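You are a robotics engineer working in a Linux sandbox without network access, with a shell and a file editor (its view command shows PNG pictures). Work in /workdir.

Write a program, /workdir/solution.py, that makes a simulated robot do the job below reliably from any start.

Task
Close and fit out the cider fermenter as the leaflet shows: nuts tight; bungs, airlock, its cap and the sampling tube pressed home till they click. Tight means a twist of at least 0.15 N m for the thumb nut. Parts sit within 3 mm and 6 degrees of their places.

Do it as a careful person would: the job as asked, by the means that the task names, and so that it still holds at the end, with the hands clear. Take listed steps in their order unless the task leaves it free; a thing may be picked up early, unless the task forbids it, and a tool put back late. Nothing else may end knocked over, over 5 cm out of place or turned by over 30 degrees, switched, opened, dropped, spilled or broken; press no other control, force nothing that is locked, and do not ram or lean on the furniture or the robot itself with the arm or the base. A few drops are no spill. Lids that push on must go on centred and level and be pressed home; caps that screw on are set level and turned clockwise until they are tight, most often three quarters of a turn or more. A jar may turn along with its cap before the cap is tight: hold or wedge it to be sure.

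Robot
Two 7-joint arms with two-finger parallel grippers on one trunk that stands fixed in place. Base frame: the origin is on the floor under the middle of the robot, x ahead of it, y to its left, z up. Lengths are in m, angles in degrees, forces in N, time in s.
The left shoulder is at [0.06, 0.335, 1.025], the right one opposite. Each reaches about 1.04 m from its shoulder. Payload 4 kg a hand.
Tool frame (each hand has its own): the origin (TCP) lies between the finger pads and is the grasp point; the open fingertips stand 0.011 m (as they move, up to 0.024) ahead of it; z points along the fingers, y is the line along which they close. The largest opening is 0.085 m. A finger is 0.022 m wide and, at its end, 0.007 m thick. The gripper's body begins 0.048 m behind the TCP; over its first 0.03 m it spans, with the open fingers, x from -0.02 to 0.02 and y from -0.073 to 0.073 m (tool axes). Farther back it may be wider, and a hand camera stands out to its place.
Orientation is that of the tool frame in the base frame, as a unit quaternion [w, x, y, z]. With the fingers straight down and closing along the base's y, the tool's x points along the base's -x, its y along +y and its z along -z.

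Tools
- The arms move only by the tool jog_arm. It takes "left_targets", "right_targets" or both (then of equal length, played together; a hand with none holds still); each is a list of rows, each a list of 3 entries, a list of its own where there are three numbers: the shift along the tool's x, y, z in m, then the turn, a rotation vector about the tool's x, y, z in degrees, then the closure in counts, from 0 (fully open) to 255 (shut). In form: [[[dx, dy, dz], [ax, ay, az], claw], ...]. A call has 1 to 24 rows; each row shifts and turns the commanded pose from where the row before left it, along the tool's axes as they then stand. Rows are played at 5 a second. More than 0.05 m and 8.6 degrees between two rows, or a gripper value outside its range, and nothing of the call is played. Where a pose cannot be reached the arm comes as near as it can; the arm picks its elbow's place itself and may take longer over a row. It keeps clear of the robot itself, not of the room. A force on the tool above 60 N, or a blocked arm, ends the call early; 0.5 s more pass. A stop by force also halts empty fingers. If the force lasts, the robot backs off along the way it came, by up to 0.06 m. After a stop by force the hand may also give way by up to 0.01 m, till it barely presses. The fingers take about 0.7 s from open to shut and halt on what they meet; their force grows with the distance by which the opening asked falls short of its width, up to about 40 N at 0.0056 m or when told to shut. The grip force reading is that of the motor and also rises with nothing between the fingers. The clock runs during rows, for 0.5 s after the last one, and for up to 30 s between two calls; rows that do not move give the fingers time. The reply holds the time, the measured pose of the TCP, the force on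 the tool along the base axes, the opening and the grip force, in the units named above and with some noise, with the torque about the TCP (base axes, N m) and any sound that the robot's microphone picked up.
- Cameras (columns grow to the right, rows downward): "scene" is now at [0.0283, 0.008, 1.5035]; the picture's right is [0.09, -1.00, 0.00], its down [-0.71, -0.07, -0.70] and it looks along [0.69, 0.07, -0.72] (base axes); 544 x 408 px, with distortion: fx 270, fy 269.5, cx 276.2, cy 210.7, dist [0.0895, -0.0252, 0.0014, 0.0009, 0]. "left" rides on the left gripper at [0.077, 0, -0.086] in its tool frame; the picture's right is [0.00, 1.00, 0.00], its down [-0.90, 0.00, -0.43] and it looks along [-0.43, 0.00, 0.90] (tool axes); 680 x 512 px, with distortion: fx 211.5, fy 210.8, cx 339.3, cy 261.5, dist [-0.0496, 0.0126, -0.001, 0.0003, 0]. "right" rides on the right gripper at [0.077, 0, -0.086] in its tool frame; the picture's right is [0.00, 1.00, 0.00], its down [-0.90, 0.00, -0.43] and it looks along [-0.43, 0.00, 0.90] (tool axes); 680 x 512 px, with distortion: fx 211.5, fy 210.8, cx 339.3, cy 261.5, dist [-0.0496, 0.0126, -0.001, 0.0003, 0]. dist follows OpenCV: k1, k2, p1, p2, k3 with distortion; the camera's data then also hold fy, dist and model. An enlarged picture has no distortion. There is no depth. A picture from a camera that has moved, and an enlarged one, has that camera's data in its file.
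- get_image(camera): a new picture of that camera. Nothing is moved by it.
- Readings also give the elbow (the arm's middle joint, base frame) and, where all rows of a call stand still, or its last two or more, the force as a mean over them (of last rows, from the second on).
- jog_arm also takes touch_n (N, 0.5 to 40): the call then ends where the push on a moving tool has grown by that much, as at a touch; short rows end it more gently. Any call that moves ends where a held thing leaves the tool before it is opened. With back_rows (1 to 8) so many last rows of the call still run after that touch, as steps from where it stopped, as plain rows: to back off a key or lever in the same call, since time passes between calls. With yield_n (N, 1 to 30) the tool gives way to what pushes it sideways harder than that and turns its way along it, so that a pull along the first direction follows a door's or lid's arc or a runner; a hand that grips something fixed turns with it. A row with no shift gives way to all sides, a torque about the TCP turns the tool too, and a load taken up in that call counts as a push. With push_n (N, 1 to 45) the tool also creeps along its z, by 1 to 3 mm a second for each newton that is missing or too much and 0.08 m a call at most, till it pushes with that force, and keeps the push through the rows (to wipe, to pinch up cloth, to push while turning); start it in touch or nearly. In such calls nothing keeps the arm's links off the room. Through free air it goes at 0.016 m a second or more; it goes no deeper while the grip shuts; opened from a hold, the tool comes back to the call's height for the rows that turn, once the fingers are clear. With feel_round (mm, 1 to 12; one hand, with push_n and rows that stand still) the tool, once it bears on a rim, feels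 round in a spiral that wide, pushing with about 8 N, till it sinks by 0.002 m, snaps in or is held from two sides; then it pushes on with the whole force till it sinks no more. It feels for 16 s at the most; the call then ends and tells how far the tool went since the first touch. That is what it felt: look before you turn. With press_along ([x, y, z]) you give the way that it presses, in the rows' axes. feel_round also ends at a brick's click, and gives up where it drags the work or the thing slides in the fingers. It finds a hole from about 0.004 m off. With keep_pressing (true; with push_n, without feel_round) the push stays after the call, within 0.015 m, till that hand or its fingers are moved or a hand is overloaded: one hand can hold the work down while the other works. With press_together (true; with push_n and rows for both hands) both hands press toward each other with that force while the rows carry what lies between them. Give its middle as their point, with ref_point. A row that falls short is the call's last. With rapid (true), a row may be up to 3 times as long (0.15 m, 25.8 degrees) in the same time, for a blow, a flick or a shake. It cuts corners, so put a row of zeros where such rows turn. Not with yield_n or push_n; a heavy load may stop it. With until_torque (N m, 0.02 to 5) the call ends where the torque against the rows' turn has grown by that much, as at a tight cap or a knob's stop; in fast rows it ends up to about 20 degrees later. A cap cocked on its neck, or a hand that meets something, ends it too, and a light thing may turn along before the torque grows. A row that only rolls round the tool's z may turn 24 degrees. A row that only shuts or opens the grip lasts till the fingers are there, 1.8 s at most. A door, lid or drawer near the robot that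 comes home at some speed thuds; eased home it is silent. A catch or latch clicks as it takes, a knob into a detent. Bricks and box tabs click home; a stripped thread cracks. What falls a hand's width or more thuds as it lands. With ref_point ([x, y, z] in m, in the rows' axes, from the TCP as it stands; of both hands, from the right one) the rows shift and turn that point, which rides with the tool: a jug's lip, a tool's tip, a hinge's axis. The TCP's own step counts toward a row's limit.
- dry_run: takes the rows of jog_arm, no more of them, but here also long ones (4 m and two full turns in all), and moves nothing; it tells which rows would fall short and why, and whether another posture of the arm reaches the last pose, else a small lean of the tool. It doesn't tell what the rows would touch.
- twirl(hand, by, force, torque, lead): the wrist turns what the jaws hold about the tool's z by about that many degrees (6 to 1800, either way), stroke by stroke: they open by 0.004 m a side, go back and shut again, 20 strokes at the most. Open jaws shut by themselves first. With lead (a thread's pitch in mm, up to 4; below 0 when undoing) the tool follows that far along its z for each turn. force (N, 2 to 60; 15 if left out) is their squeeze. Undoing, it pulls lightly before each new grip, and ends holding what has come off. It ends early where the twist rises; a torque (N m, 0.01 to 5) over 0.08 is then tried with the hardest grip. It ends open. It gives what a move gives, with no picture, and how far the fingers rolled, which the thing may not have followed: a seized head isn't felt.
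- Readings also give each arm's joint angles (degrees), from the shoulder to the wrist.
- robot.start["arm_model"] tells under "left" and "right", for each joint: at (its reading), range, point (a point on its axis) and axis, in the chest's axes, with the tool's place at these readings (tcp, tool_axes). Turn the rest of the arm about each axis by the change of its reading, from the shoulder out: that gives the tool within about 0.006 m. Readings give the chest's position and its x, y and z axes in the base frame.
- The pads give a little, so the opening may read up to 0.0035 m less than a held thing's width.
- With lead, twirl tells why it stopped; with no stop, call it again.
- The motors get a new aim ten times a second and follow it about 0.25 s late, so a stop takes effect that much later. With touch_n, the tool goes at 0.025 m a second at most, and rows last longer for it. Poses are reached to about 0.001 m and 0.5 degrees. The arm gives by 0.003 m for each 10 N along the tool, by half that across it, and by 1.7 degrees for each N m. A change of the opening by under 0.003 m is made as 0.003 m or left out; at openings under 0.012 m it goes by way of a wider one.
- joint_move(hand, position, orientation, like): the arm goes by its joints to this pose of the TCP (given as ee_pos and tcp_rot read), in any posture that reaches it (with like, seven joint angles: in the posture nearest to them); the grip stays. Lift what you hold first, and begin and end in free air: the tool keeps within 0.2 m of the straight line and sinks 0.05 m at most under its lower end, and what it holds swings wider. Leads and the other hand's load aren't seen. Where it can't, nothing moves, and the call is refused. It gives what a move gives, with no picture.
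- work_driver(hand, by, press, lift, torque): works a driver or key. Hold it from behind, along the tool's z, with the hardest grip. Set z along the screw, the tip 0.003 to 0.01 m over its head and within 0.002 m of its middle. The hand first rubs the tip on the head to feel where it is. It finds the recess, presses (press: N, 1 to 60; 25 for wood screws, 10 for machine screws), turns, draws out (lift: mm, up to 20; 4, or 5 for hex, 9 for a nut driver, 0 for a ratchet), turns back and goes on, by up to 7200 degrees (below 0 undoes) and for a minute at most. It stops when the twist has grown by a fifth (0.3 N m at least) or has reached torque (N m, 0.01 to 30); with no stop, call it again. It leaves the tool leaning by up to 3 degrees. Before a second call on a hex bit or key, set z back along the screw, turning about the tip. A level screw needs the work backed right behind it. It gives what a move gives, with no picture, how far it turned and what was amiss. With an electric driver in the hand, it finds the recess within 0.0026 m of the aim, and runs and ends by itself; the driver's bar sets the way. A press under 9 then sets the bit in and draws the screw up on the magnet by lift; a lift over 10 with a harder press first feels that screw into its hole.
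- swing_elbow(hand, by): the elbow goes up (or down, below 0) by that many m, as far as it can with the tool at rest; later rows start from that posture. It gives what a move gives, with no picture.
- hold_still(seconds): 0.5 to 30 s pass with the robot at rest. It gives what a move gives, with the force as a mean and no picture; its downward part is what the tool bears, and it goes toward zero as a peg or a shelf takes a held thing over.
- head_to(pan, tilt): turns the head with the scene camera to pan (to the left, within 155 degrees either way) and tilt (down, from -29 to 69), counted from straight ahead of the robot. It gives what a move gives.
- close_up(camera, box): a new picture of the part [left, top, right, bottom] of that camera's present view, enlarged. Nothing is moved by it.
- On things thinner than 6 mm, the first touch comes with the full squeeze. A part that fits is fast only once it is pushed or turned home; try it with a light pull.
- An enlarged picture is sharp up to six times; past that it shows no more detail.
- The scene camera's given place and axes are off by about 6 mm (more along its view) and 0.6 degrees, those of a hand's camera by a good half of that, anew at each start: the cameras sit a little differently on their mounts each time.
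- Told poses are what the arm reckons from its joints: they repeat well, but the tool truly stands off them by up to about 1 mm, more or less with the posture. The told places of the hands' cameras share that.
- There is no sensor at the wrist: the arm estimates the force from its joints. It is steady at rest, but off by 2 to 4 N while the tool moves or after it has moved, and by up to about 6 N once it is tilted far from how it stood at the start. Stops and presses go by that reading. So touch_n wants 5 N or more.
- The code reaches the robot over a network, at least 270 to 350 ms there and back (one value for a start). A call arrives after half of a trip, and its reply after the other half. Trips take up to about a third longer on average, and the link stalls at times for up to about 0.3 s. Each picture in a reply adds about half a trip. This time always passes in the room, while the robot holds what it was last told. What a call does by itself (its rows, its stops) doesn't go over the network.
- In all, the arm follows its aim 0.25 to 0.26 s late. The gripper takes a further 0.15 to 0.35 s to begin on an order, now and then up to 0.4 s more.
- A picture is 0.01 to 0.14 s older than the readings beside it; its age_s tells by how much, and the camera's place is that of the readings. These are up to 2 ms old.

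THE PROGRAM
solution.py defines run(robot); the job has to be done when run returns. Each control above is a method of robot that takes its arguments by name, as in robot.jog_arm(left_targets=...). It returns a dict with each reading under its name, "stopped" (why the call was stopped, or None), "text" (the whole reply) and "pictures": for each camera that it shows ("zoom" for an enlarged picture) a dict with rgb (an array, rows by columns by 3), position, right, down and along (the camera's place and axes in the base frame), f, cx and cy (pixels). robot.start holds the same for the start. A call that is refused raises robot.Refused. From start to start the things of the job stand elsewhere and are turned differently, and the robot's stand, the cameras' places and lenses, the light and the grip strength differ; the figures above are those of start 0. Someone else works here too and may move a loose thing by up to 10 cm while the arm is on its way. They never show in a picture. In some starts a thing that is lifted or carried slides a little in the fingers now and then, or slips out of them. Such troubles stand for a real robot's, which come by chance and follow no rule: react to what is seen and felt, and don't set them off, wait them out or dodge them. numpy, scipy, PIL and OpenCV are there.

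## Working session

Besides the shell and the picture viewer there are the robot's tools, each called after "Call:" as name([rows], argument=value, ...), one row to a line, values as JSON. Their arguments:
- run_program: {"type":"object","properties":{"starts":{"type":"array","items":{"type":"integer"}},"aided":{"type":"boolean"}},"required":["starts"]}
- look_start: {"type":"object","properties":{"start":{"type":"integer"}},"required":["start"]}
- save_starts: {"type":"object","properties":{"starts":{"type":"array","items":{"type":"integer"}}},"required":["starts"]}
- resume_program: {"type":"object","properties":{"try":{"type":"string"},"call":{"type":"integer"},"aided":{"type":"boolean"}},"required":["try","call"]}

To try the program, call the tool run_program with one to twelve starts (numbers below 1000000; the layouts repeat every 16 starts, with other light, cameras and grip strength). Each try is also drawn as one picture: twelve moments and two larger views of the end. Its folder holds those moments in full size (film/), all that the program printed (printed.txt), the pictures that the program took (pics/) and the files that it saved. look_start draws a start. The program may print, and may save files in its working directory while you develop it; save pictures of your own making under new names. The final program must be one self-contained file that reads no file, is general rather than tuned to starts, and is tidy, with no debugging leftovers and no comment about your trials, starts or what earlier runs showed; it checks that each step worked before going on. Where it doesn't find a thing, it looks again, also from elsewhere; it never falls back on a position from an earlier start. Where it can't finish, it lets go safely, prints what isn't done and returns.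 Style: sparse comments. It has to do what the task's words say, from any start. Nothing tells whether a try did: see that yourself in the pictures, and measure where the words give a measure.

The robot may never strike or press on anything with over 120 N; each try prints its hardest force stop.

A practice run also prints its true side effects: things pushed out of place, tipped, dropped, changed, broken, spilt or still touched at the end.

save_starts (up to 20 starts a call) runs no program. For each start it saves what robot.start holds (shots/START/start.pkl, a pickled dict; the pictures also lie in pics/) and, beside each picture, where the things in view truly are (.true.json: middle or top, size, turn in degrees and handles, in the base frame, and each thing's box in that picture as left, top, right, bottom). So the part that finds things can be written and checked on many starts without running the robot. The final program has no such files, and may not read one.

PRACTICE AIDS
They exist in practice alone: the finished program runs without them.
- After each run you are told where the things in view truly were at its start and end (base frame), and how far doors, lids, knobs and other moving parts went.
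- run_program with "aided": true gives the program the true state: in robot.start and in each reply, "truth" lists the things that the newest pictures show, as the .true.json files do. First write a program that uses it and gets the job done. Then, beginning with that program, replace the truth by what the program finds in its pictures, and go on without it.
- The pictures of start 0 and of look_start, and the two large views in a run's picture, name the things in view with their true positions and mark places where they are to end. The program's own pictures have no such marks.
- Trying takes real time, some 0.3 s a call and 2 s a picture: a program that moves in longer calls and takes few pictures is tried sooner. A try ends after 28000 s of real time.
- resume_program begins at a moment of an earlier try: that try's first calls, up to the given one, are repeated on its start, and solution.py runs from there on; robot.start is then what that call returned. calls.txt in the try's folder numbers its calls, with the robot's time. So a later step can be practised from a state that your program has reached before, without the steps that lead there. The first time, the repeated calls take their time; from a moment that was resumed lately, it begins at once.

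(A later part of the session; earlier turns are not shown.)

```bash
cd /workdir && cat src/j_hands.py
```

```text
# ---------------------------------------------------------------- taking things

class Hands(Eyes):
    """Takes parts from where they lie and passes them from hand to hand."""

    def __init__(self, robot):
        super().__init__(robot)
        self.fittings, self.widths = make_fittings(), {}

    def home(self, name):
        fitting = self.fittings[name]
        return self.things[fitting.parent].T @ fitting.at

    def final_grips(self, name):
        """The grips by which a part can be put in its place, and their faults."""
        fitting = self.fittings[name]
        grips = Grips.on_bands(self.shapes[name], fitting.bands)
        grips = grips.only(grips.lowest() > fitting.keep)
        grips.cost += (angle(grips.G[:, :3, 2], -UP) / fitting.lean) ** 2
        return grips

    def at_home(self, hand, name, grips):
        thing, lift = Thing(name, self.shapes[name], shifted(self.home(name), UP * max(self.fittings[name].drop, 0.001))), UP * (self.fittings[name].entry + 0.03)
        return Site(self, hand, grips, thing, lift, lambda P: self.table, (name,))

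    def at_rest(self, hand, name, grips):
        thing = self.things[name]
        sunk = np.clip((thing.points[:, 2] - self.floor(thing.points, 0)).min(), -0.002, 0.002)
        without = (name, "cloth") if self.strictness < 0.75 else (name,)
        return Site(self, hand, grips, thing, UP * (self.rise(name) + 0.02), lambda P: self.floor(P) + sunk, without)

    def rise(self, name):
        """How far a thing has to go straight up before it is free of what it stands in."""
        thing, others = self.things[name], self.obstacles(name, "cloth")
        points = thing.points
        near = others[cKDTree(points[:, :2]).query(others[:, :2], distance_upper_bound=0.004)[0] < 1]
        near = near[near[:, 2] < points[:, 2].max()]
        return np.clip(near[:, 2].max(initial=0) - points[:, 2].min(), 0.004, 0.1) + 0.01

    def meeting(self, giver, name, G, width, offers):
        """How the other hand can take over a part held by the grip G: cost, grip, width, the part's pose, both postures."""
        taker, (grips, ranks) = OTHER[giver], offers
        cloud, found = apply(G, Gripper(width).skin()), []
        for cost, k, _ in ranks:
            hand, others = Gripper(grips.width[k] + 2 * PLAY, tip=fingertip(grips.width[k])), SPINS @ grips.G[k]
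            tight = [hand.tightness(apply(inv(B), cloud), 1.2) for B in others]
            found += [(cost + tight[s], others[s], grips.width[k]) for s in np.argsort(tight)[:2] if tight[s] < np.inf]
        best = (np.inf,)
        for cost, B, span in sorted(found, key=lambda f: f[0])[:6]:
            places = self.dice.uniform([0.59, -0.3, 0.12], [0.75, 0.3, 0.36], (1500, 3)) + UP * self.table
            T = pose(Rotation.random(len(places), random_state=self.dice).as_matrix(), places) @ inv(G)
            T = T[((T @ G)[:, 1, 2] * SIDE[giver] < 0.2) & ((T @ B)[:, 1, 2] * SIDE[taker] < 0.2)]
            (giving, a), (taking, b) = self.arms[giver].solve(T @ G), self.arms[taker].solve(T @ B)
            costs = cost + a + b + 3 * ((T @ G)[:, 2, 3] - self.table)
            rooms = {hand: self.room_for(hand, without=(name,), alone=True) for hand in HANDS}
            for k in np.argsort(costs)[:60]:
                if costs[k] < best[0]:
                    (P, r), (Q, s) = self.balls(giver, giving[k, None], fingers=False), self.balls(taker, taking[k, None], fingers=False)
                    room = min(rooms[giver](giving[k, None], 0.05), rooms[taker](taking[k, None], 0.05))
                    ends = apply(T[k], self.shapes[name].skin(0.004))
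                    if room > 0.035 and (cdist(P[0], Q[0]) - r[:, None] - s).min() > 0.012 and cdist(ends[::9], self.obstacles(name)[::9]).min() > 0.035:
                        best = (costs[k], B, span, T[k], giving[k], taking[k])
        return best

    def offers(self, hand, name):
        grips = self.final_grips(name)
        return grips, ranked(grips, [self.at_home(hand, name, grips)], tries=14, patience=14)

    def choose(self, name):
        """Cost, hand, grip, width and posture for taking a part, and whether it then has to change hands."""
        fitting, options = self.fittings[name], [(np.inf,)]
        grips = self.final_grips(name)
        for hand in HANDS:
            for cost, k, (rest, _) in ranked(grips, [self.at_rest(hand, name, grips), self.at_home(hand, name, grips)])[:1]:
                options.append((cost, hand, inv(self.things[name].T) @ rest[1], grips.width[k], rest[2], False))
        if min(o[0] for o in options) > 7 and self.shapes[name].round:
            grips = Grips.on_bands(self.shapes[name], fitting.bands + fitting.spares)
            for hand in HANDS:
                ranks = ranked(grips, [self.at_rest(hand, name, grips)], tries=40, patience=40)
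                offers, passed = ranks and self.offers(OTHER[hand], name), 0
                for cost, k, (rest,) in ranks:
                    G = inv(self.things[name].T) @ rest[1]
                    more = self.meeting(hand, name, G, grips.width[k], offers)[0]
                    options.append((cost + 0.6 * more + 2, hand, G, grips.width[k], rest[2], True))
                    passed += more < np.inf
                    if passed > 1:
                        break
        return min(options, key=lambda o: o[0])

    def choose_any(self, name):
        """The like for a part that is only to be put down elsewhere."""
        fitting, shape, options = self.fittings[name], self.shapes[name], [(np.inf,)]
        grips = Grips.on_bands(shape, fitting.bands + fitting.spares)
        if shape.height > 0.05:
            grips.cost += np.maximum(np.abs(angle(grips.G[:, :3, 2], -UP) - 75) / 10 - 2, 0) ** 2
        for hand in HANDS:
            for cost, k, (rest,) in ranked(grips, [self.at_rest(hand, name, grips)])[:1]:
                options.append((cost, hand, inv(self.things[name].T) @ rest[1], grips.width[k], rest[2], False))
        return min(options, key=lambda o: o[0])

    def stand_off(self, hand, poses, joints):
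        """Travels to the first of these poses at which the arm has room, or else to the roomiest."""
        poses = np.array([self.arms[hand].within_reach(T) for T in poses])
        postures, cost = self.arms[hand].solve(poses, joints)
        room = self.room_for(hand, True)(postures)
        room[np.isinf(cost) | (np.abs(postures - joints).max(1) > 60)] = -1
        k = np.argmax(np.minimum(room, 0.018))
        if room[k] < -0.01:
            raise Trouble(f"the {hand} hand has no room to start from")
        self.travel(hand, poses[k], postures[k])

    def behind(self, hand, T, by):
        return self.arms[hand].within_reach(backed(T, by), min(by / 5, 0.015))

    def close_in(self, hand, thing, G, width, joints):
        """Brings the fingers to a pose on a thing, under the hand's own camera."""
        name, shape = thing.name, thing.shape
        self.open_to(hand, width + 2 * PLAY)
        self.stand_off(hand, np.array([backed(thing.T @ G, d) for d in (0.06, 0.08, 0.11, 0.14)]), joints)
        for back in (0.045, 0.03):
            self.settle(hand, self.behind(hand, thing.T @ G, back))
            view = self.picture(hand, thing.points)
            self.screen([view], name)
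            tilt = 0.5 if abs(thing.T[2, 2]) > 0.999 else 2
            ties = doubt((0.002, 0.002, 0.0006), 1)
            ties[3:, 3:] = doubt(1, tilt, 0.1 if shape.round else 1.5, thing.T[:3, :3])[3:, 3:]
            fits = [Fit(shape, shifted(thing.T, shift), [view], ties, slack=0.2) for shift in (0, best_shift(view, shape, thing.T, 0.004))]
            fit = max(fits, key=lambda f: f.share)
            if fit.share < (0.55 if agreement(view, shape, fit.T[None], 0.002, True)[1] < 0.1 else 0.3):
                self.draw_back(hand, 0.03)
                raise Trouble(f"the {name} is not where it was")
            moved, thing.T = norm(apply(fit.T, G[:3, 3]) - apply(thing.T, G[:3, 3])), fit.T
            if moved < 0.002:
                break
        self.settle(hand, self.behind(hand, thing.T @ G, 0.025))
        self.slide(hand, thing.T @ G, step=0.003, touch_n=7)
        if norm(self.tool(hand)[:3, 3] - apply(thing.T, G[:3, 3])) > 0.003:
            self.draw_back(hand, 0.05)
            self.disturbed |= name in self.things and name not in self.fitted
            raise Trouble(f"the fingers met something on their way to the {name}")

    def seize(self, hand, thing, G, width, joints):
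        self.tried.append(thing.T @ G)
        self.close_in(hand, thing, G, width, joints)
        self.open_to(hand, 0)
        self.held[hand], self.widths[hand] = Thing(thing.name, thing.shape, inv(G)), width
        if not self.holding(hand):
            self.let_go(hand)
            raise Trouble(f"the fingers missed the {thing.name}")
        self.tried.pop()

    def holding(self, hand):
        return max(0.6 * self.widths[hand] - 0.002, 0.0008) < self.gap(hand) < self.widths[hand] + 0.003

    def let_go(self, hand, back=0.06):
        """Opens the fingers a little and draws them back the way they point."""
        self.open_to(hand, max(self.widths[hand], self.gap(hand)) + 2 * PLAY)
        self.held[hand] = None
        self.draw_back(hand, back)

    def draw_back(self, hand, by):
        self.slide(hand, *[self.behind(hand, self.tool(hand), share * by) for share in (0.4, 1)], step=0.015)

    def moves(self, hand, ways, lengths, *without):
        """Tool poses along some straight ways, and the room that the arm has at them."""
        poses = shifted(np.tile(self.aims[hand], (len(ways), len(lengths), 1, 1)), ways[:, None] * lengths[:, None])
        joints, cost = self.arms[hand].solve(poses, self.joints(hand))
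        return poses, np.where(np.isinf(cost), -0.05, self.room_for(hand, without=without)(joints)).reshape(len(ways), -1)

    def uncover(self, hand):
        """Draws the load out sideways from under a cloth, so that the cloth stays where it is."""
        points, cloth = self.held[hand].points[::7], cKDTree(self.clutter["cloth"][:, :2])

        def covered(tools):
            return (cloth.query(apply(tools, points)[..., :2], distance_upper_bound=0.008)[0] < 1).mean(-1)

        if covered(self.aims[hand]):
            ways = -sight(*(a.ravel() for a in np.meshgrid(np.arange(0, 360, 15.0), (84, 70))))
            poses, room = self.moves(hand, ways, np.arange(0, 0.13, 0.01), "cloth")
            shifts = poses[..., :3, 3] - self.aims[hand][:3, 3]
            cost = np.sqrt(covered(poses)) + norm(shifts) + 3 * shifts[..., 2]
            cost[np.minimum.accumulate(room, 1) < min(room[0, 0], 0.008) - 0.002] = np.inf
            self.disturbed = True
            self.slide(hand, poses.reshape(-1, 4, 4)[cost.argmin()], step=0.006)

    def lift_out(self, hand, rise):
        """Lifts the load straight up, and then on by the roomiest way."""
        self.slide(hand, shifted(self.tool(hand), UP * rise), step=0.008)
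        self.check_load(hand)
        self.uncover(hand)
        self.check_load(hand)
        ways = np.vstack([UP, *[-sight(np.arange(0, 360, 45.0), np.full(8, slant)) for slant in (30, 60)]])
        poses, room = self.moves(hand, ways, np.linspace(0.015, 0.06, 4))
        self.slide(hand, poses[np.argmax(np.minimum(room, 0.025) @ (4, 3, 2, 2) + 0.02 * ways[:, 2]), -1], step=0.015)
        self.check_load(hand)

    def check_load(self, hand):
        if not self.holding(hand):
            raise Trouble(f"the {self.held[hand].name} slipped out of the fingers")

    def take(self, name, plan):
        _, hand, G, width, joints, passing = plan
        rise = self.rise(name)
        self.seize(hand, self.things[name], G, width, joints)
        del self.things[name]
        self.lifted.add(name)
        self.lift_out(hand, rise)
        return self.pass_over(hand) if passing else hand

    def fetch(self, name):
        """Takes a part from where it lies; returns the hand that then holds it fit for its place.

        A part that lies awkwardly is first put down anew, and a neighbour in the way is put aside."""
        for limit in (8, 12, 30):
            self.locate(name)
            plan = self.choose(name)
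            if plan[0] < limit:
                return self.take(name, plan)
            moved, shift = name, self.choose_any(name)
            if shift[0] > 8:
                moved = self.blocker(name, plan[0])
                if moved:
                    self.locate(moved)
                    shift = self.choose_any(moved)
            if moved and shift[0] < 12:
                self.put_down(self.take(moved, shift))
            elif plan[0] < np.inf:
                return self.take(name, plan)
            else:
                break
        raise Trouble(f"no grip on the {name} is free and in reach")

    def blocker(self, name, cost):
        """A loose neighbour without which the part would be easier to take."""
        apart = {n: norm(t.middle - self.things[name].middle) for n, t in self.things.items() if n in self.fittings and n not in (name, *self.fitted)}
        for other in sorted((n for n in apart if apart[n] < 0.16), key=apart.get)[:3]:
            thing = self.things.pop(other)
            helps = self.choose(name)[0] < cost - 3
            self.things[other] = thing
            if helps:
                return other

    def put_down(self, hand):
        """Lays the load on a free spot on or between the boards: upright if it can stand so, else with its top towards the arm."""
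        sides = [self.things[name].T[1, 3] for name in self.BOARDS]
        load, arm, count = self.held[hand], self.arms[hand], 6000
        shape, tips = load.shape, [90] if load.shape.height > 0.05 else [0, 90, 180] if load.shape.round and not load.shape.hollow else [0]
        tips = self.dice.choice(tips, count).astype(float)
        R = rot(UP, self.dice.uniform(0, 360, count)) @ rot([0, 1, 0], tips) @ rot(UP, self.dice.uniform(0, 360, count))
        T = pose(R, self.dice.uniform([0.59, min(sides) - 0.12, 0], [0.86, max(sides) + 0.12, 0], (count, 3)) - R @ shape.middle)
        T = T[angle((T @ inv(load.T))[:, :3, 2], -UP) < 55]
        points, tips = apply(T, shape.skin(0.004)[::len(shape.skin(0.004)) // 60 + 1]), angle(T[:, :3, 2], UP)
        floor, cloud = self.floor(points, 0.02).max(1), self.obstacles(load.name)
        T[:, 2, 3] += floor - points[..., 2].min(1)
        apart = cKDTree(cloud[cloud[:, 2] > self.floor(cloud) + 0.003, :2]).query(points[..., :2])[0].min(1)
        tools = T @ inv(load.T)
        joints, cost = arm.solve(shifted(tools, UP * 0.05))
        cost += arm.solve(tools)[1] + 3 * np.maximum(1 - apart / 0.1, 0) + (angle(tools[:, :3, 2], -UP) / 40) ** 2
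        cost += tips / 60 + np.sin(np.radians(tips)) * angle(T[:, :3, 2], arm.shoulder - T[:, :3, 3]) / 45
        low = apply(tools, Gripper(self.widths[hand] + 2 * PLAY).corners.reshape(-1, 3))[..., 2].min(1) - floor
        cost[(floor > self.floor(points, -0.02).min(1)) | (apart < 0.03) | (low < -0.006)] = np.inf
        cost += 200 * np.maximum(0.001 - low, 0)
        ranks = np.argsort(cost)[:min(np.isfinite(cost).sum(), 100)]
        ranks = ranks[self.room_for(hand, True)(joints[ranks]) > 0.02] if len(ranks) else ranks
        if not len(ranks):
            raise Trouble(f"there is no place to put the {load.name} down")
        self.travel(hand, shifted(tools[ranks[0]], UP * 0.05), joints[ranks[0]])
        self.check_load(hand)
        self.slide(hand, shifted(tools[ranks[0]], UP * 0.02), step=0.01)
        self.slide(hand, shifted(tools[ranks[0]], UP * -0.002), step=0.002, touch_n=6)
        self.release(hand)

    def release(self, hand, back=0.05):
        """Leaves the load where it is."""
        load = self.held[hand]
        self.things[load.name] = Thing(load.name, load.shape, self.tool(hand) @ load.T)
        if back:
            self.let_go(hand, back)
        self.held[hand], self.claims[hand] = None, []

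    def pass_over(self, giver):
        """Hands the load to the other hand; where it sits otherwise than was planned for, the meeting is planned anew."""
        taker, load = OTHER[giver], self.held[giver]
        fingers = Gripper(self.widths[giver]).skin()
        for _ in range(3):
            plan = self.meeting(giver, load.name, inv(load.T), self.widths[giver], self.offers(taker, load.name))
            if plan[0] == np.inf:
                break
            _, B, width, T, giving, taking = plan
            self.travel(giver, T @ inv(load.T), giving)
            self.check_load(giver)
            self.open_to(taker, MAX_GAP)
            thing, views = Thing(load.name, load.shape, self.tool(giver) @ load.T), []
            for _ in range(2):
                views.append(self.watch(taker, thing, (30, 60, 90), [0.2, 0.25], load.shape.radius + 0.02, views))
            self.check_load(giver)
            thing.T = self.gauge(giver, views + self.pictures([giver], thing.points)).T
            hand = Gripper(width + 2 * PLAY, tip=fingertip(width))
            grips = pose(rot(UP, np.array([0.0, 5, -5, 10, -10]))) @ B
            tight = [hand.tightness(apply(inv(load.T @ G), fingers), 0.8) + 0.03 * k for k, G in enumerate(grips)]
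            if min(tight) < np.inf:
                self.seize(taker, thing, grips[np.argmin(tight)], width, taking)
                self.let_go(giver, 0.07)
                self.check_load(taker)
                return taker
        raise Trouble(f"the {load.name} cannot change hands")

    def gauge(self, hand, views, shift=0.0, known=False):
        """Finds how the load sits in the fingers; the hand may have moved a little since a view was taken."""
        load, tool, views = self.held[hand], self.tool(hand), [copy.copy(view) for view in views]
        first = shifted(tool @ load.T, shift)
        for view in views:
            moved = tool @ inv(view.hands[HANDS.index(hand)][1])
            view.T, view.hands = moved @ view.T, [(shape, moved @ T) for shape, T in view.hands]
        self.screen(views, load.name)
        ties = doubt((0.002, 0.0008, 0.002), np.array([1.5, 8, 2]), None, tool[:3, :3])

        def fitted(T, ties):
            return Fit(load.shape, T, views, ties, (2, 1.2, 0.7, 0.5, 0.4, 0.4), slack=0.3, count=250)

        def merit(fit):
            moved = norm(apply(fit.T @ inv(first), pivot) - pivot) / (0.012 if known else 0.025)
            return (fit.share_from(pivot) + 0.3 * fit.least) * np.exp(-moved ** 2)

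        def best():
            return max(fits, key=merit)

        def poor():
            return best().share < 0.45 or best().least < 0.25

        fits, pivot = [fitted(first, ties * (12 if known else 1))], apply(tool, 0.008 * UP)
        if not known or poor():
            fits.append(fitted(home_in(load.shape, first, views, 0.003), ties))
            fits += [fitted(shifted(best().T, d * unit(pivot - views[0].eye)), ties) for d in (-0.0025, 0.0025)]
        if poor():
            swung = [turned(first, rot(tool[:3, 1], a), pivot) for a in (0.0, -12.0, 12.0, -25.0, 25.0)]
            fits += [fitted(home_in(load.shape, T, views, 0.007), ties) for T in swung]
            fits += [fitted(shifted(first, d * tool[:3, 2]), ties) for d in (-0.008, -0.005, 0.005)]
        if not known and load.shape.height > 0.05:
            T, axes = best().T, heading(np.arange(0, 360, 60.0))
            fits += [fitted(turned(T, rot(T[:3, :3] @ axis, a), pivot), ties) for a in (2.0, 4.0) for axis in axes]
        fit = best()
        if fit.share < 0.3:
            raise Trouble(f"the {load.name} could not be made out in the fingers")
        load.T = inv(tool) @ fit.T
        return fit
```

```bash
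cd /workdir && cat src/k_place.py
```

```text
# ---------------------------------------------------------------- putting things in their places

NUT_TORQUE = 0.25


class Placer(Hands):
    """Lines a held part up with its place, under both hands' cameras, and puts it in."""

    def register(self, views, *without):
        """Lines the views up with the jar and what is on it."""
        names = [n for n in ("jar", *self.fitted) if n not in without]
        first = self.things["jar"].T
        group = Group([(self.shapes[n], inv(first) @ self.things[n].T) for n in names])
        self.screen(views, *names)
        for view in views:
            view.screens += [(load.shape, view.hands[HANDS.index(hand)][1] @ load.T) for hand, load in self.held.items() if load]
        fit = Fit(group, first, views, doubt((0.001, 0.001, 0.0002), 0.03, 0.5), slack=3, count=400)
        if fit.share < 0.45:
            loose = doubt((0.02, 0.02, 0.0002), 0.03, 5)
            fits = [Fit(group, first @ pose(rot(UP, a)), views, loose, (5, 3, 2, 1.2, 0.7, 0.5), 3, search=0.015, count=400) for a in (0, -5, 5)]
            fit = max([fit] + [f for f in fits if f.share > fit.share + 0.1], key=lambda f: f.share)
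        if fit.share < 0.3:
            raise JarLost("the jar could not be made out")
        fit.shifts = [T[:3, 3] - view.eye for T, view in zip(fit.poses, views)]
        for name in ("jar", *self.fitted):
            self.things[name].T = fit.T @ inv(first) @ self.things[name].T
        return fit.keep()

    def find_studs(self, views):
        """The lid has some play on the jar, so the studs are looked at on their own."""
        jar, lid = self.things["jar"], self.things["lid"]
        for view in views:
            view.screens = view.screens + [(lid.shape, lid.T)]
        fit = Fit(self.shapes["studs"], jar.T, views, doubt((0.0004, 0.0004, 0.0001), 0.01, 0.4), (1.2, 0.8, 0.5), 0.05, count=500)
        if fit.share > 0.35:
            jar.T = fit.T

    def aim(self, hand, height):
        """The tool pose that puts the load so high above its place."""
        load = self.held[hand]
        now, goal = self.aims[hand] @ load.T, shifted(self.home(load.name), UP * height)
        if load.shape.round:
            goal[:3, :3] = align(now[:3, 2], goal[:3, 2]) @ now[:3, :3]
        return goal @ inv(load.T)

    def offset(self, name):
        """How far a part is beside its place and above it, and how much it is tilted or turned."""
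        hand = next((h for h in HANDS if self.held[h] and self.held[h].name == name), None)
        off = inv(self.home(name)) @ (self.tool(hand) @ self.held[hand].T if hand else self.things[name].T)
        shape = self.shapes[name]
        shift = apply(off, shape.middle) - shape.middle
        return norm(shift[:2]), shift[2], angle(off[:3, 2], UP) if shape.round else np.degrees(norm(rotvec(off[:3, :3])))

    def height(self, hand):
        return self.offset(self.held[hand].name)[1]

    def is_in(self, name):
        """Whether a part is in its place as far as it goes without pressing or screwing."""
        fitting, (aside, above, tilt) = self.fittings[name], self.offset(name)
        depth = fitting.rest + 0.35 * (fitting.entry - fitting.rest) if fitting.rest else fitting.drop + 0.002
        return above < depth and aside < 0.002 + 0.05 * fitting.entry and tilt < 6

    def way_home(self, hand):
        """Cost, tool pose and posture that put the load in its place as it is held."""
        load = self.held[hand]
        grips = Grips(inv(load.T)[None], np.array([self.widths[hand]]), np.zeros(1), np.zeros(1, int))
        return self.at_home(hand, load.name, grips).best(0, 0.5)

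    def bring(self, hand):
        """Carries the load to just above its place."""
        load = self.held[hand]
        cost, tool, joints = self.way_home(hand)
        if cost == np.inf:
            raise Trouble(f"the {load.name} cannot be put in as it is held")
        over = shifted(tool, UP * (self.fittings[load.name].entry + 0.012))
        starts = np.array([shifted(backed(over, b), UP * h) for b, h in ((0, 0.03), (0.02, 0.02), (0.03, 0.04), (0.05, 0.06))])
        self.claims[hand] = list(self.arms[hand].solve(np.array([tool, over, backed(tool, 0.05)]), joints)[0])
        self.make_way(OTHER[hand])
        self.stand_off(hand, starts, joints)
        self.check_load(hand)
        self.settle(hand, over)

    def make_way(self, hand):
        if self.room_for(hand)(self.joints(hand)[None])[0] < self.MARGIN:
            claims, self.claims[OTHER[hand]] = self.claims[OTHER[hand]], []
            self.park(hand)
            self.claims[OTHER[hand]] = claims

    def sights(self, name, height):
        """The middle and the size of what has to be seen of a part at that height above its place."""
        shape, home = self.shapes[name], self.home(name)
        points = np.vstack([apply(shifted(home, UP * height), shape.skin(0.004)), apply(home, UP * self.fittings[name].entry)])
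        middle = (points.min(0) + points.max(0)) / 2
        return middle, max(norm(points - middle).max() + 0.015, 0.04)

    def measure(self, hand, views, known=True, older=()):
        """Finds the load and its place in the same views; returns how far its foot was off and how unsure that still is."""
        self.check_load(hand)
        load, before, place = self.held[hand], self.held[hand].T, self.register(views)
        if load.name in NUTS:
            self.find_studs(views)
        fit = self.gauge(hand, [*views, *older], 0 if known else place.shifts[0], known)
        lever = np.hstack([np.eye(3), np.cross(fit.T[:3, :3] @ -load.shape.middle, np.eye(3))])[:2]
        unsure = np.sqrt(np.linalg.eigvalsh(lever @ fit.spread @ lever.T).max())
        change = inv(before) @ load.T
        self.note(load.name, place, fit, change, views, unsure)  # DBG
        return norm(change[:2, 3]) + 0.02 * norm(rotvec(change[:3, :3])), unsure

    def line_up(self, hand, used):
        """Looks at the load and its place, from other sides than those used before, till the one hangs right above the other."""
        load, watcher = self.held[hand], OTHER[hand]
        entry = self.fittings[load.name].entry
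        target, spread = self.sights(load.name, entry + 0.01)
        near, older, move = max(0.17, 2.1 * spread), [], True
        self.open_to(watcher, MAX_GAP)
        for turn in range(5):
            views = self.pictures([hand], target, spread)
            if move:
                thing, unlike = Thing(load.name, load.shape, self.tool(hand) @ load.T), older or views + used
                views.append(self.watch(watcher, thing, (45, 58, 70, 80), [near, near + 0.05, near + 0.11], spread, unlike, target))
            else:
                views.append(self.picture(watcher, target, spread))
            change, unsure = self.measure(hand, views, not move, older)
            self.settle(hand, self.aim(hand, entry + 0.005))
            move = turn == 1 and (unsure > 0.0004 or entry > 0.05 or bool(used))
            if move:
                older = views[-1:]
            elif turn and change < 0.0007:
                break
        return older + views[-1:]

    def glance(self, hand):
        with suppress(Trouble):
            self.measure(hand, self.pictures((hand, OTHER[hand]), *self.sights(self.held[hand].name, self.height(hand))))
        self.check_load(hand)

    def lower(self, hand, feel):
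        """Lowers the load till it is in its place; where it bears on an edge it may give way to the side, or feel round."""
        fitting = self.fittings[self.held[hand].name]
        for _ in range(3):
            before = self.height(hand)
            self.slide(hand, self.aim(hand, fitting.drop or -0.002), step=0.0015, touch_n=6)
            self.check_load(hand)
            if self.height(hand) < fitting.drop + fitting.rest + 0.001:
                return
            if self.height(hand) > before - 0.001:
                break
        self.bear_down(hand, 8, **{"feel_round": 4} if feel else {"yield_n": 1})
        self.bear_down(hand, 1.5, yield_n=2)

    def enter(self, hand):
        """Puts the load into its place as far as it goes without force."""
        name, used = self.held[hand].name, []
        for attempt in range(3):
            used = self.line_up(hand, used)
            self.lower(hand, attempt > 0)
            self.glance(hand)
            print("   entered", name, np.round(np.array(self.offset(name)) * (1000, 1000, 1), 1))  # DBG
            if self.is_in(name):
                return
            self.draw_out(hand)
        raise Trouble(f"the {name} does not go in")

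    def draw_out(self, hand):
        rise = self.fittings[self.held[hand].name].entry + 0.012 - self.height(hand)
        self.slide(hand, shifted(self.aims[hand], UP * max(rise, 0)), step=0.005)

    def bear_down(self, hand, push, rows=10, **options):
        along = self.tool(hand)[:3, :3].T @ -UP
        return self.play(hand, self.still(hand, rows), push_n=push, press_along=along.tolist(), **options)

    def press(self, hand, room):
        """Pushes straight down, harder and harder, till something clicks or the tool has gone that far."""
        start = self.tool(hand)[2, 3]
        for push in (10, 15, 20, 25, 30, 35, 40, 45, 45):
            reply = self.bear_down(hand, push, yield_n=2)
            print("   press", push, self.force(hand), round((start - self.tool(hand)[2, 3]) * 1000, 1), round(room * 1000, 1), tail(reply))  # DBG
            if self.clicked or reply["stopped"] or start - self.tool(hand)[2, 3] > room:
                break
        self.bear_down(hand, 1.5, 14, yield_n=2)

    def thumb(self, name):
        """Presses a part home with the fingertips."""
        thing, (level, gap) = self.things[name], self.fittings[name].pressed
        tilts = np.array([0, 5, -5, 10, -10, 15, -15, 20, -20, 27, -27, 35, -35.0])
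        R = np.array([tool_axes(0.0, tilt) for tilt in tilts])
        edges = np.column_stack([-min(gap, 0.011) * np.sign(R[:, 2, 0].round(3)), 0 * tilts, 0 * tilts + fingertip(gap)])
        G = pose(R, UP * (level + 0.005) - np.einsum("kij,kj->ki", R, edges))
        grips = Grips(G, np.full(len(G), gap - 2 * PLAY), (tilts / 15) ** 2, np.arange(len(G)))
        options = [(cost, hand, site[1], site[2]) for hand in HANDS
                   for cost, _, (site,) in ranked(grips, [Site(self, hand, grips, thing, UP * 0.02, self.floor, (name,))])]
        if not options:
            raise Trouble(f"the {name} cannot be reached to press it")
        _, hand, tool, joints = min(options, key=lambda o: o[0])
        self.close_in(hand, thing, inv(thing.T) @ tool, gap - 2 * PLAY, joints)
        self.slide(hand, shifted(self.aims[hand], UP * -0.01), step=0.0015, touch_n=6)
        self.press(hand, self.offset(name)[1] + 0.006)
        self.slide(hand, shifted(self.aims[hand], UP * 0.012), step=0.01)
        self.draw_back(hand, 0.04)

    def upright_grips(self, name):
        """Hand, pose and posture to hold a nut on its stud as upright as the arms reach."""
        place, found = self.things[name].T[:3, 3] + UP * (0.005 + fingertip(0.027)), []
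        for hand in HANDS:
            arm = self.arms[hand]
            for lean in range(9):
                R = tool_axes(azimuth(place - arm.shoulder), float(lean)) @ rot(UP, np.arange(-90, 91, 30.0))
                joints, cost = arm.solve(pose(R, place))
                if arm.slack(backed(pose(R[0], place), 0.03)) > 0.004:
                    found.append((cost.min() + lean / 2, hand, pose(R[cost.argmin()], place), joints[cost.argmin()]))
        if min((f[0] for f in found), default=np.inf) == np.inf:
            raise Trouble(f"the {name} is out of reach")
        return min(found, key=lambda f: f[0])[1:]

    def screw(self, hand, name):
        """Turns a nut that sits on its stud till it is tight."""
        if hand is None or angle(self.tool(hand)[:3, 2], -UP) > 6:
            if hand:
                self.release(hand)
            hand, tool, joints = self.upright_grips(name)
            self.seize(hand, self.things[name], inv(self.things[name].T) @ tool, 0.027, joints)
        self.release(hand, 0)
        self.claims[hand] = [self.joints(hand) * (1, 1, 1, 1, 1, 1, 0) + (0, 0, 0, 0, 0, 0, q) for q in range(-150, 151, 60)]
        self.make_way(OTHER[hand])
        rolled, top = 0, self.tool(hand)[2, 3] - self.offset(name)[1]
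        while rolled < 3600:
            reply = self.call("twirl", hand=hand, by=1800, force=20, torque=NUT_TORQUE, lead=1.0)
            self.aims[hand] = self.tool(hand)
            print("   twirl", tail(reply), round((self.tool(hand)[2, 3] - top) * 1000, 1), round(angle(self.tool(hand)[:3, 2], -UP), 1))  # DBG
            rolled += max(abs(reply.get("fingers rolled", 600)), 400)
            if "stopped" in reply["text"]:
                break
        self.claims[hand] = []
        self.let_go(hand, 0.035)
        return "rose to the torque" in reply["text"]

    def inspect(self, name, views):
        """Looks how a part sits in its place; tells whether it was seen there."""
        shape = self.shapes[name]
        self.register(views, name)
        self.screen(views, name)
        home = self.home(name)

        def fitted(T, shift, tilt):
            return Fit(shape, T, views, doubt(shift, tilt, 0.1 if shape.round else tilt / 3), (2, 1.2, 0.7, 0.5, 0.4), slack=0.3, count=250)

        starts = [shifted(home, UP * z) for z in (0, 0.003, 0.007)] + [t.T for t in self.things.values() if t.name == name]
        fits = [fitted(T, 0.003, 3) for T in starts]
        if max(f.share for f in fits) < 0.55:
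            fits += [fitted(home_in(shape, shifted(home, UP * z), views, 0.008), 0.005, 10) for z in (0.003, 0.012, 0.02)]
        fit = max(fits, key=lambda f: f.share - 0.05 * (f in fits[len(starts):]))
        colour = np.sum([np.hstack(agreement(view, shape, fit.T[None], 0.002, True)[1:]) for view in views], 0)
        self.things[name] = Thing(name, shape, fit.T)
        print("   inspect", name, [v.n for v in views], np.round(fit.shares, 2), np.round(colour, 2), np.round(np.array(self.offset(name)) * (1000, 1000, 1), 1))  # DBG
        self.note(name, None, fit, np.eye(4), views, 0)  # DBG
        return fit.share > (0.35 if colour[0] > 0.3 * colour[1] else 0.6)

    def fits(self, name, leeway):
        return bool(np.all(np.abs(self.offset(name)) < np.array([0.002, 0.002, 4]) * leeway))

    def is_home(self, name):
        """Checks a part's seat from where the hands are and, if that leaves doubt, from two sides."""
        shape, home = self.shapes[name], self.home(name)
        target = apply(home, UP * (shape.height + self.fittings[name].entry) / 2)
        spread = max(min(shape.radius, 0.1) + 0.02, 0.04)
        for careful in (False, True):
            views = [] if careful else self.pictures(HANDS, target, spread)
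            near = max(0.17, 2.1 * spread)
            while len(views) < 1 + careful:
                views.append(self.watch(self.free_hand(target), Thing(name, shape, home), (45, 57, 68), [near, near + 0.06], spread, views, target))
            try:
                seen = self.inspect(name, views)
            except JarLost:
                if careful:
                    raise
                continue
            if seen and self.fits(name, 1.25 if careful else 1):
                return True
        if not seen:
            self.things.pop(name, None)
            self.find(name, target)
        return False
```

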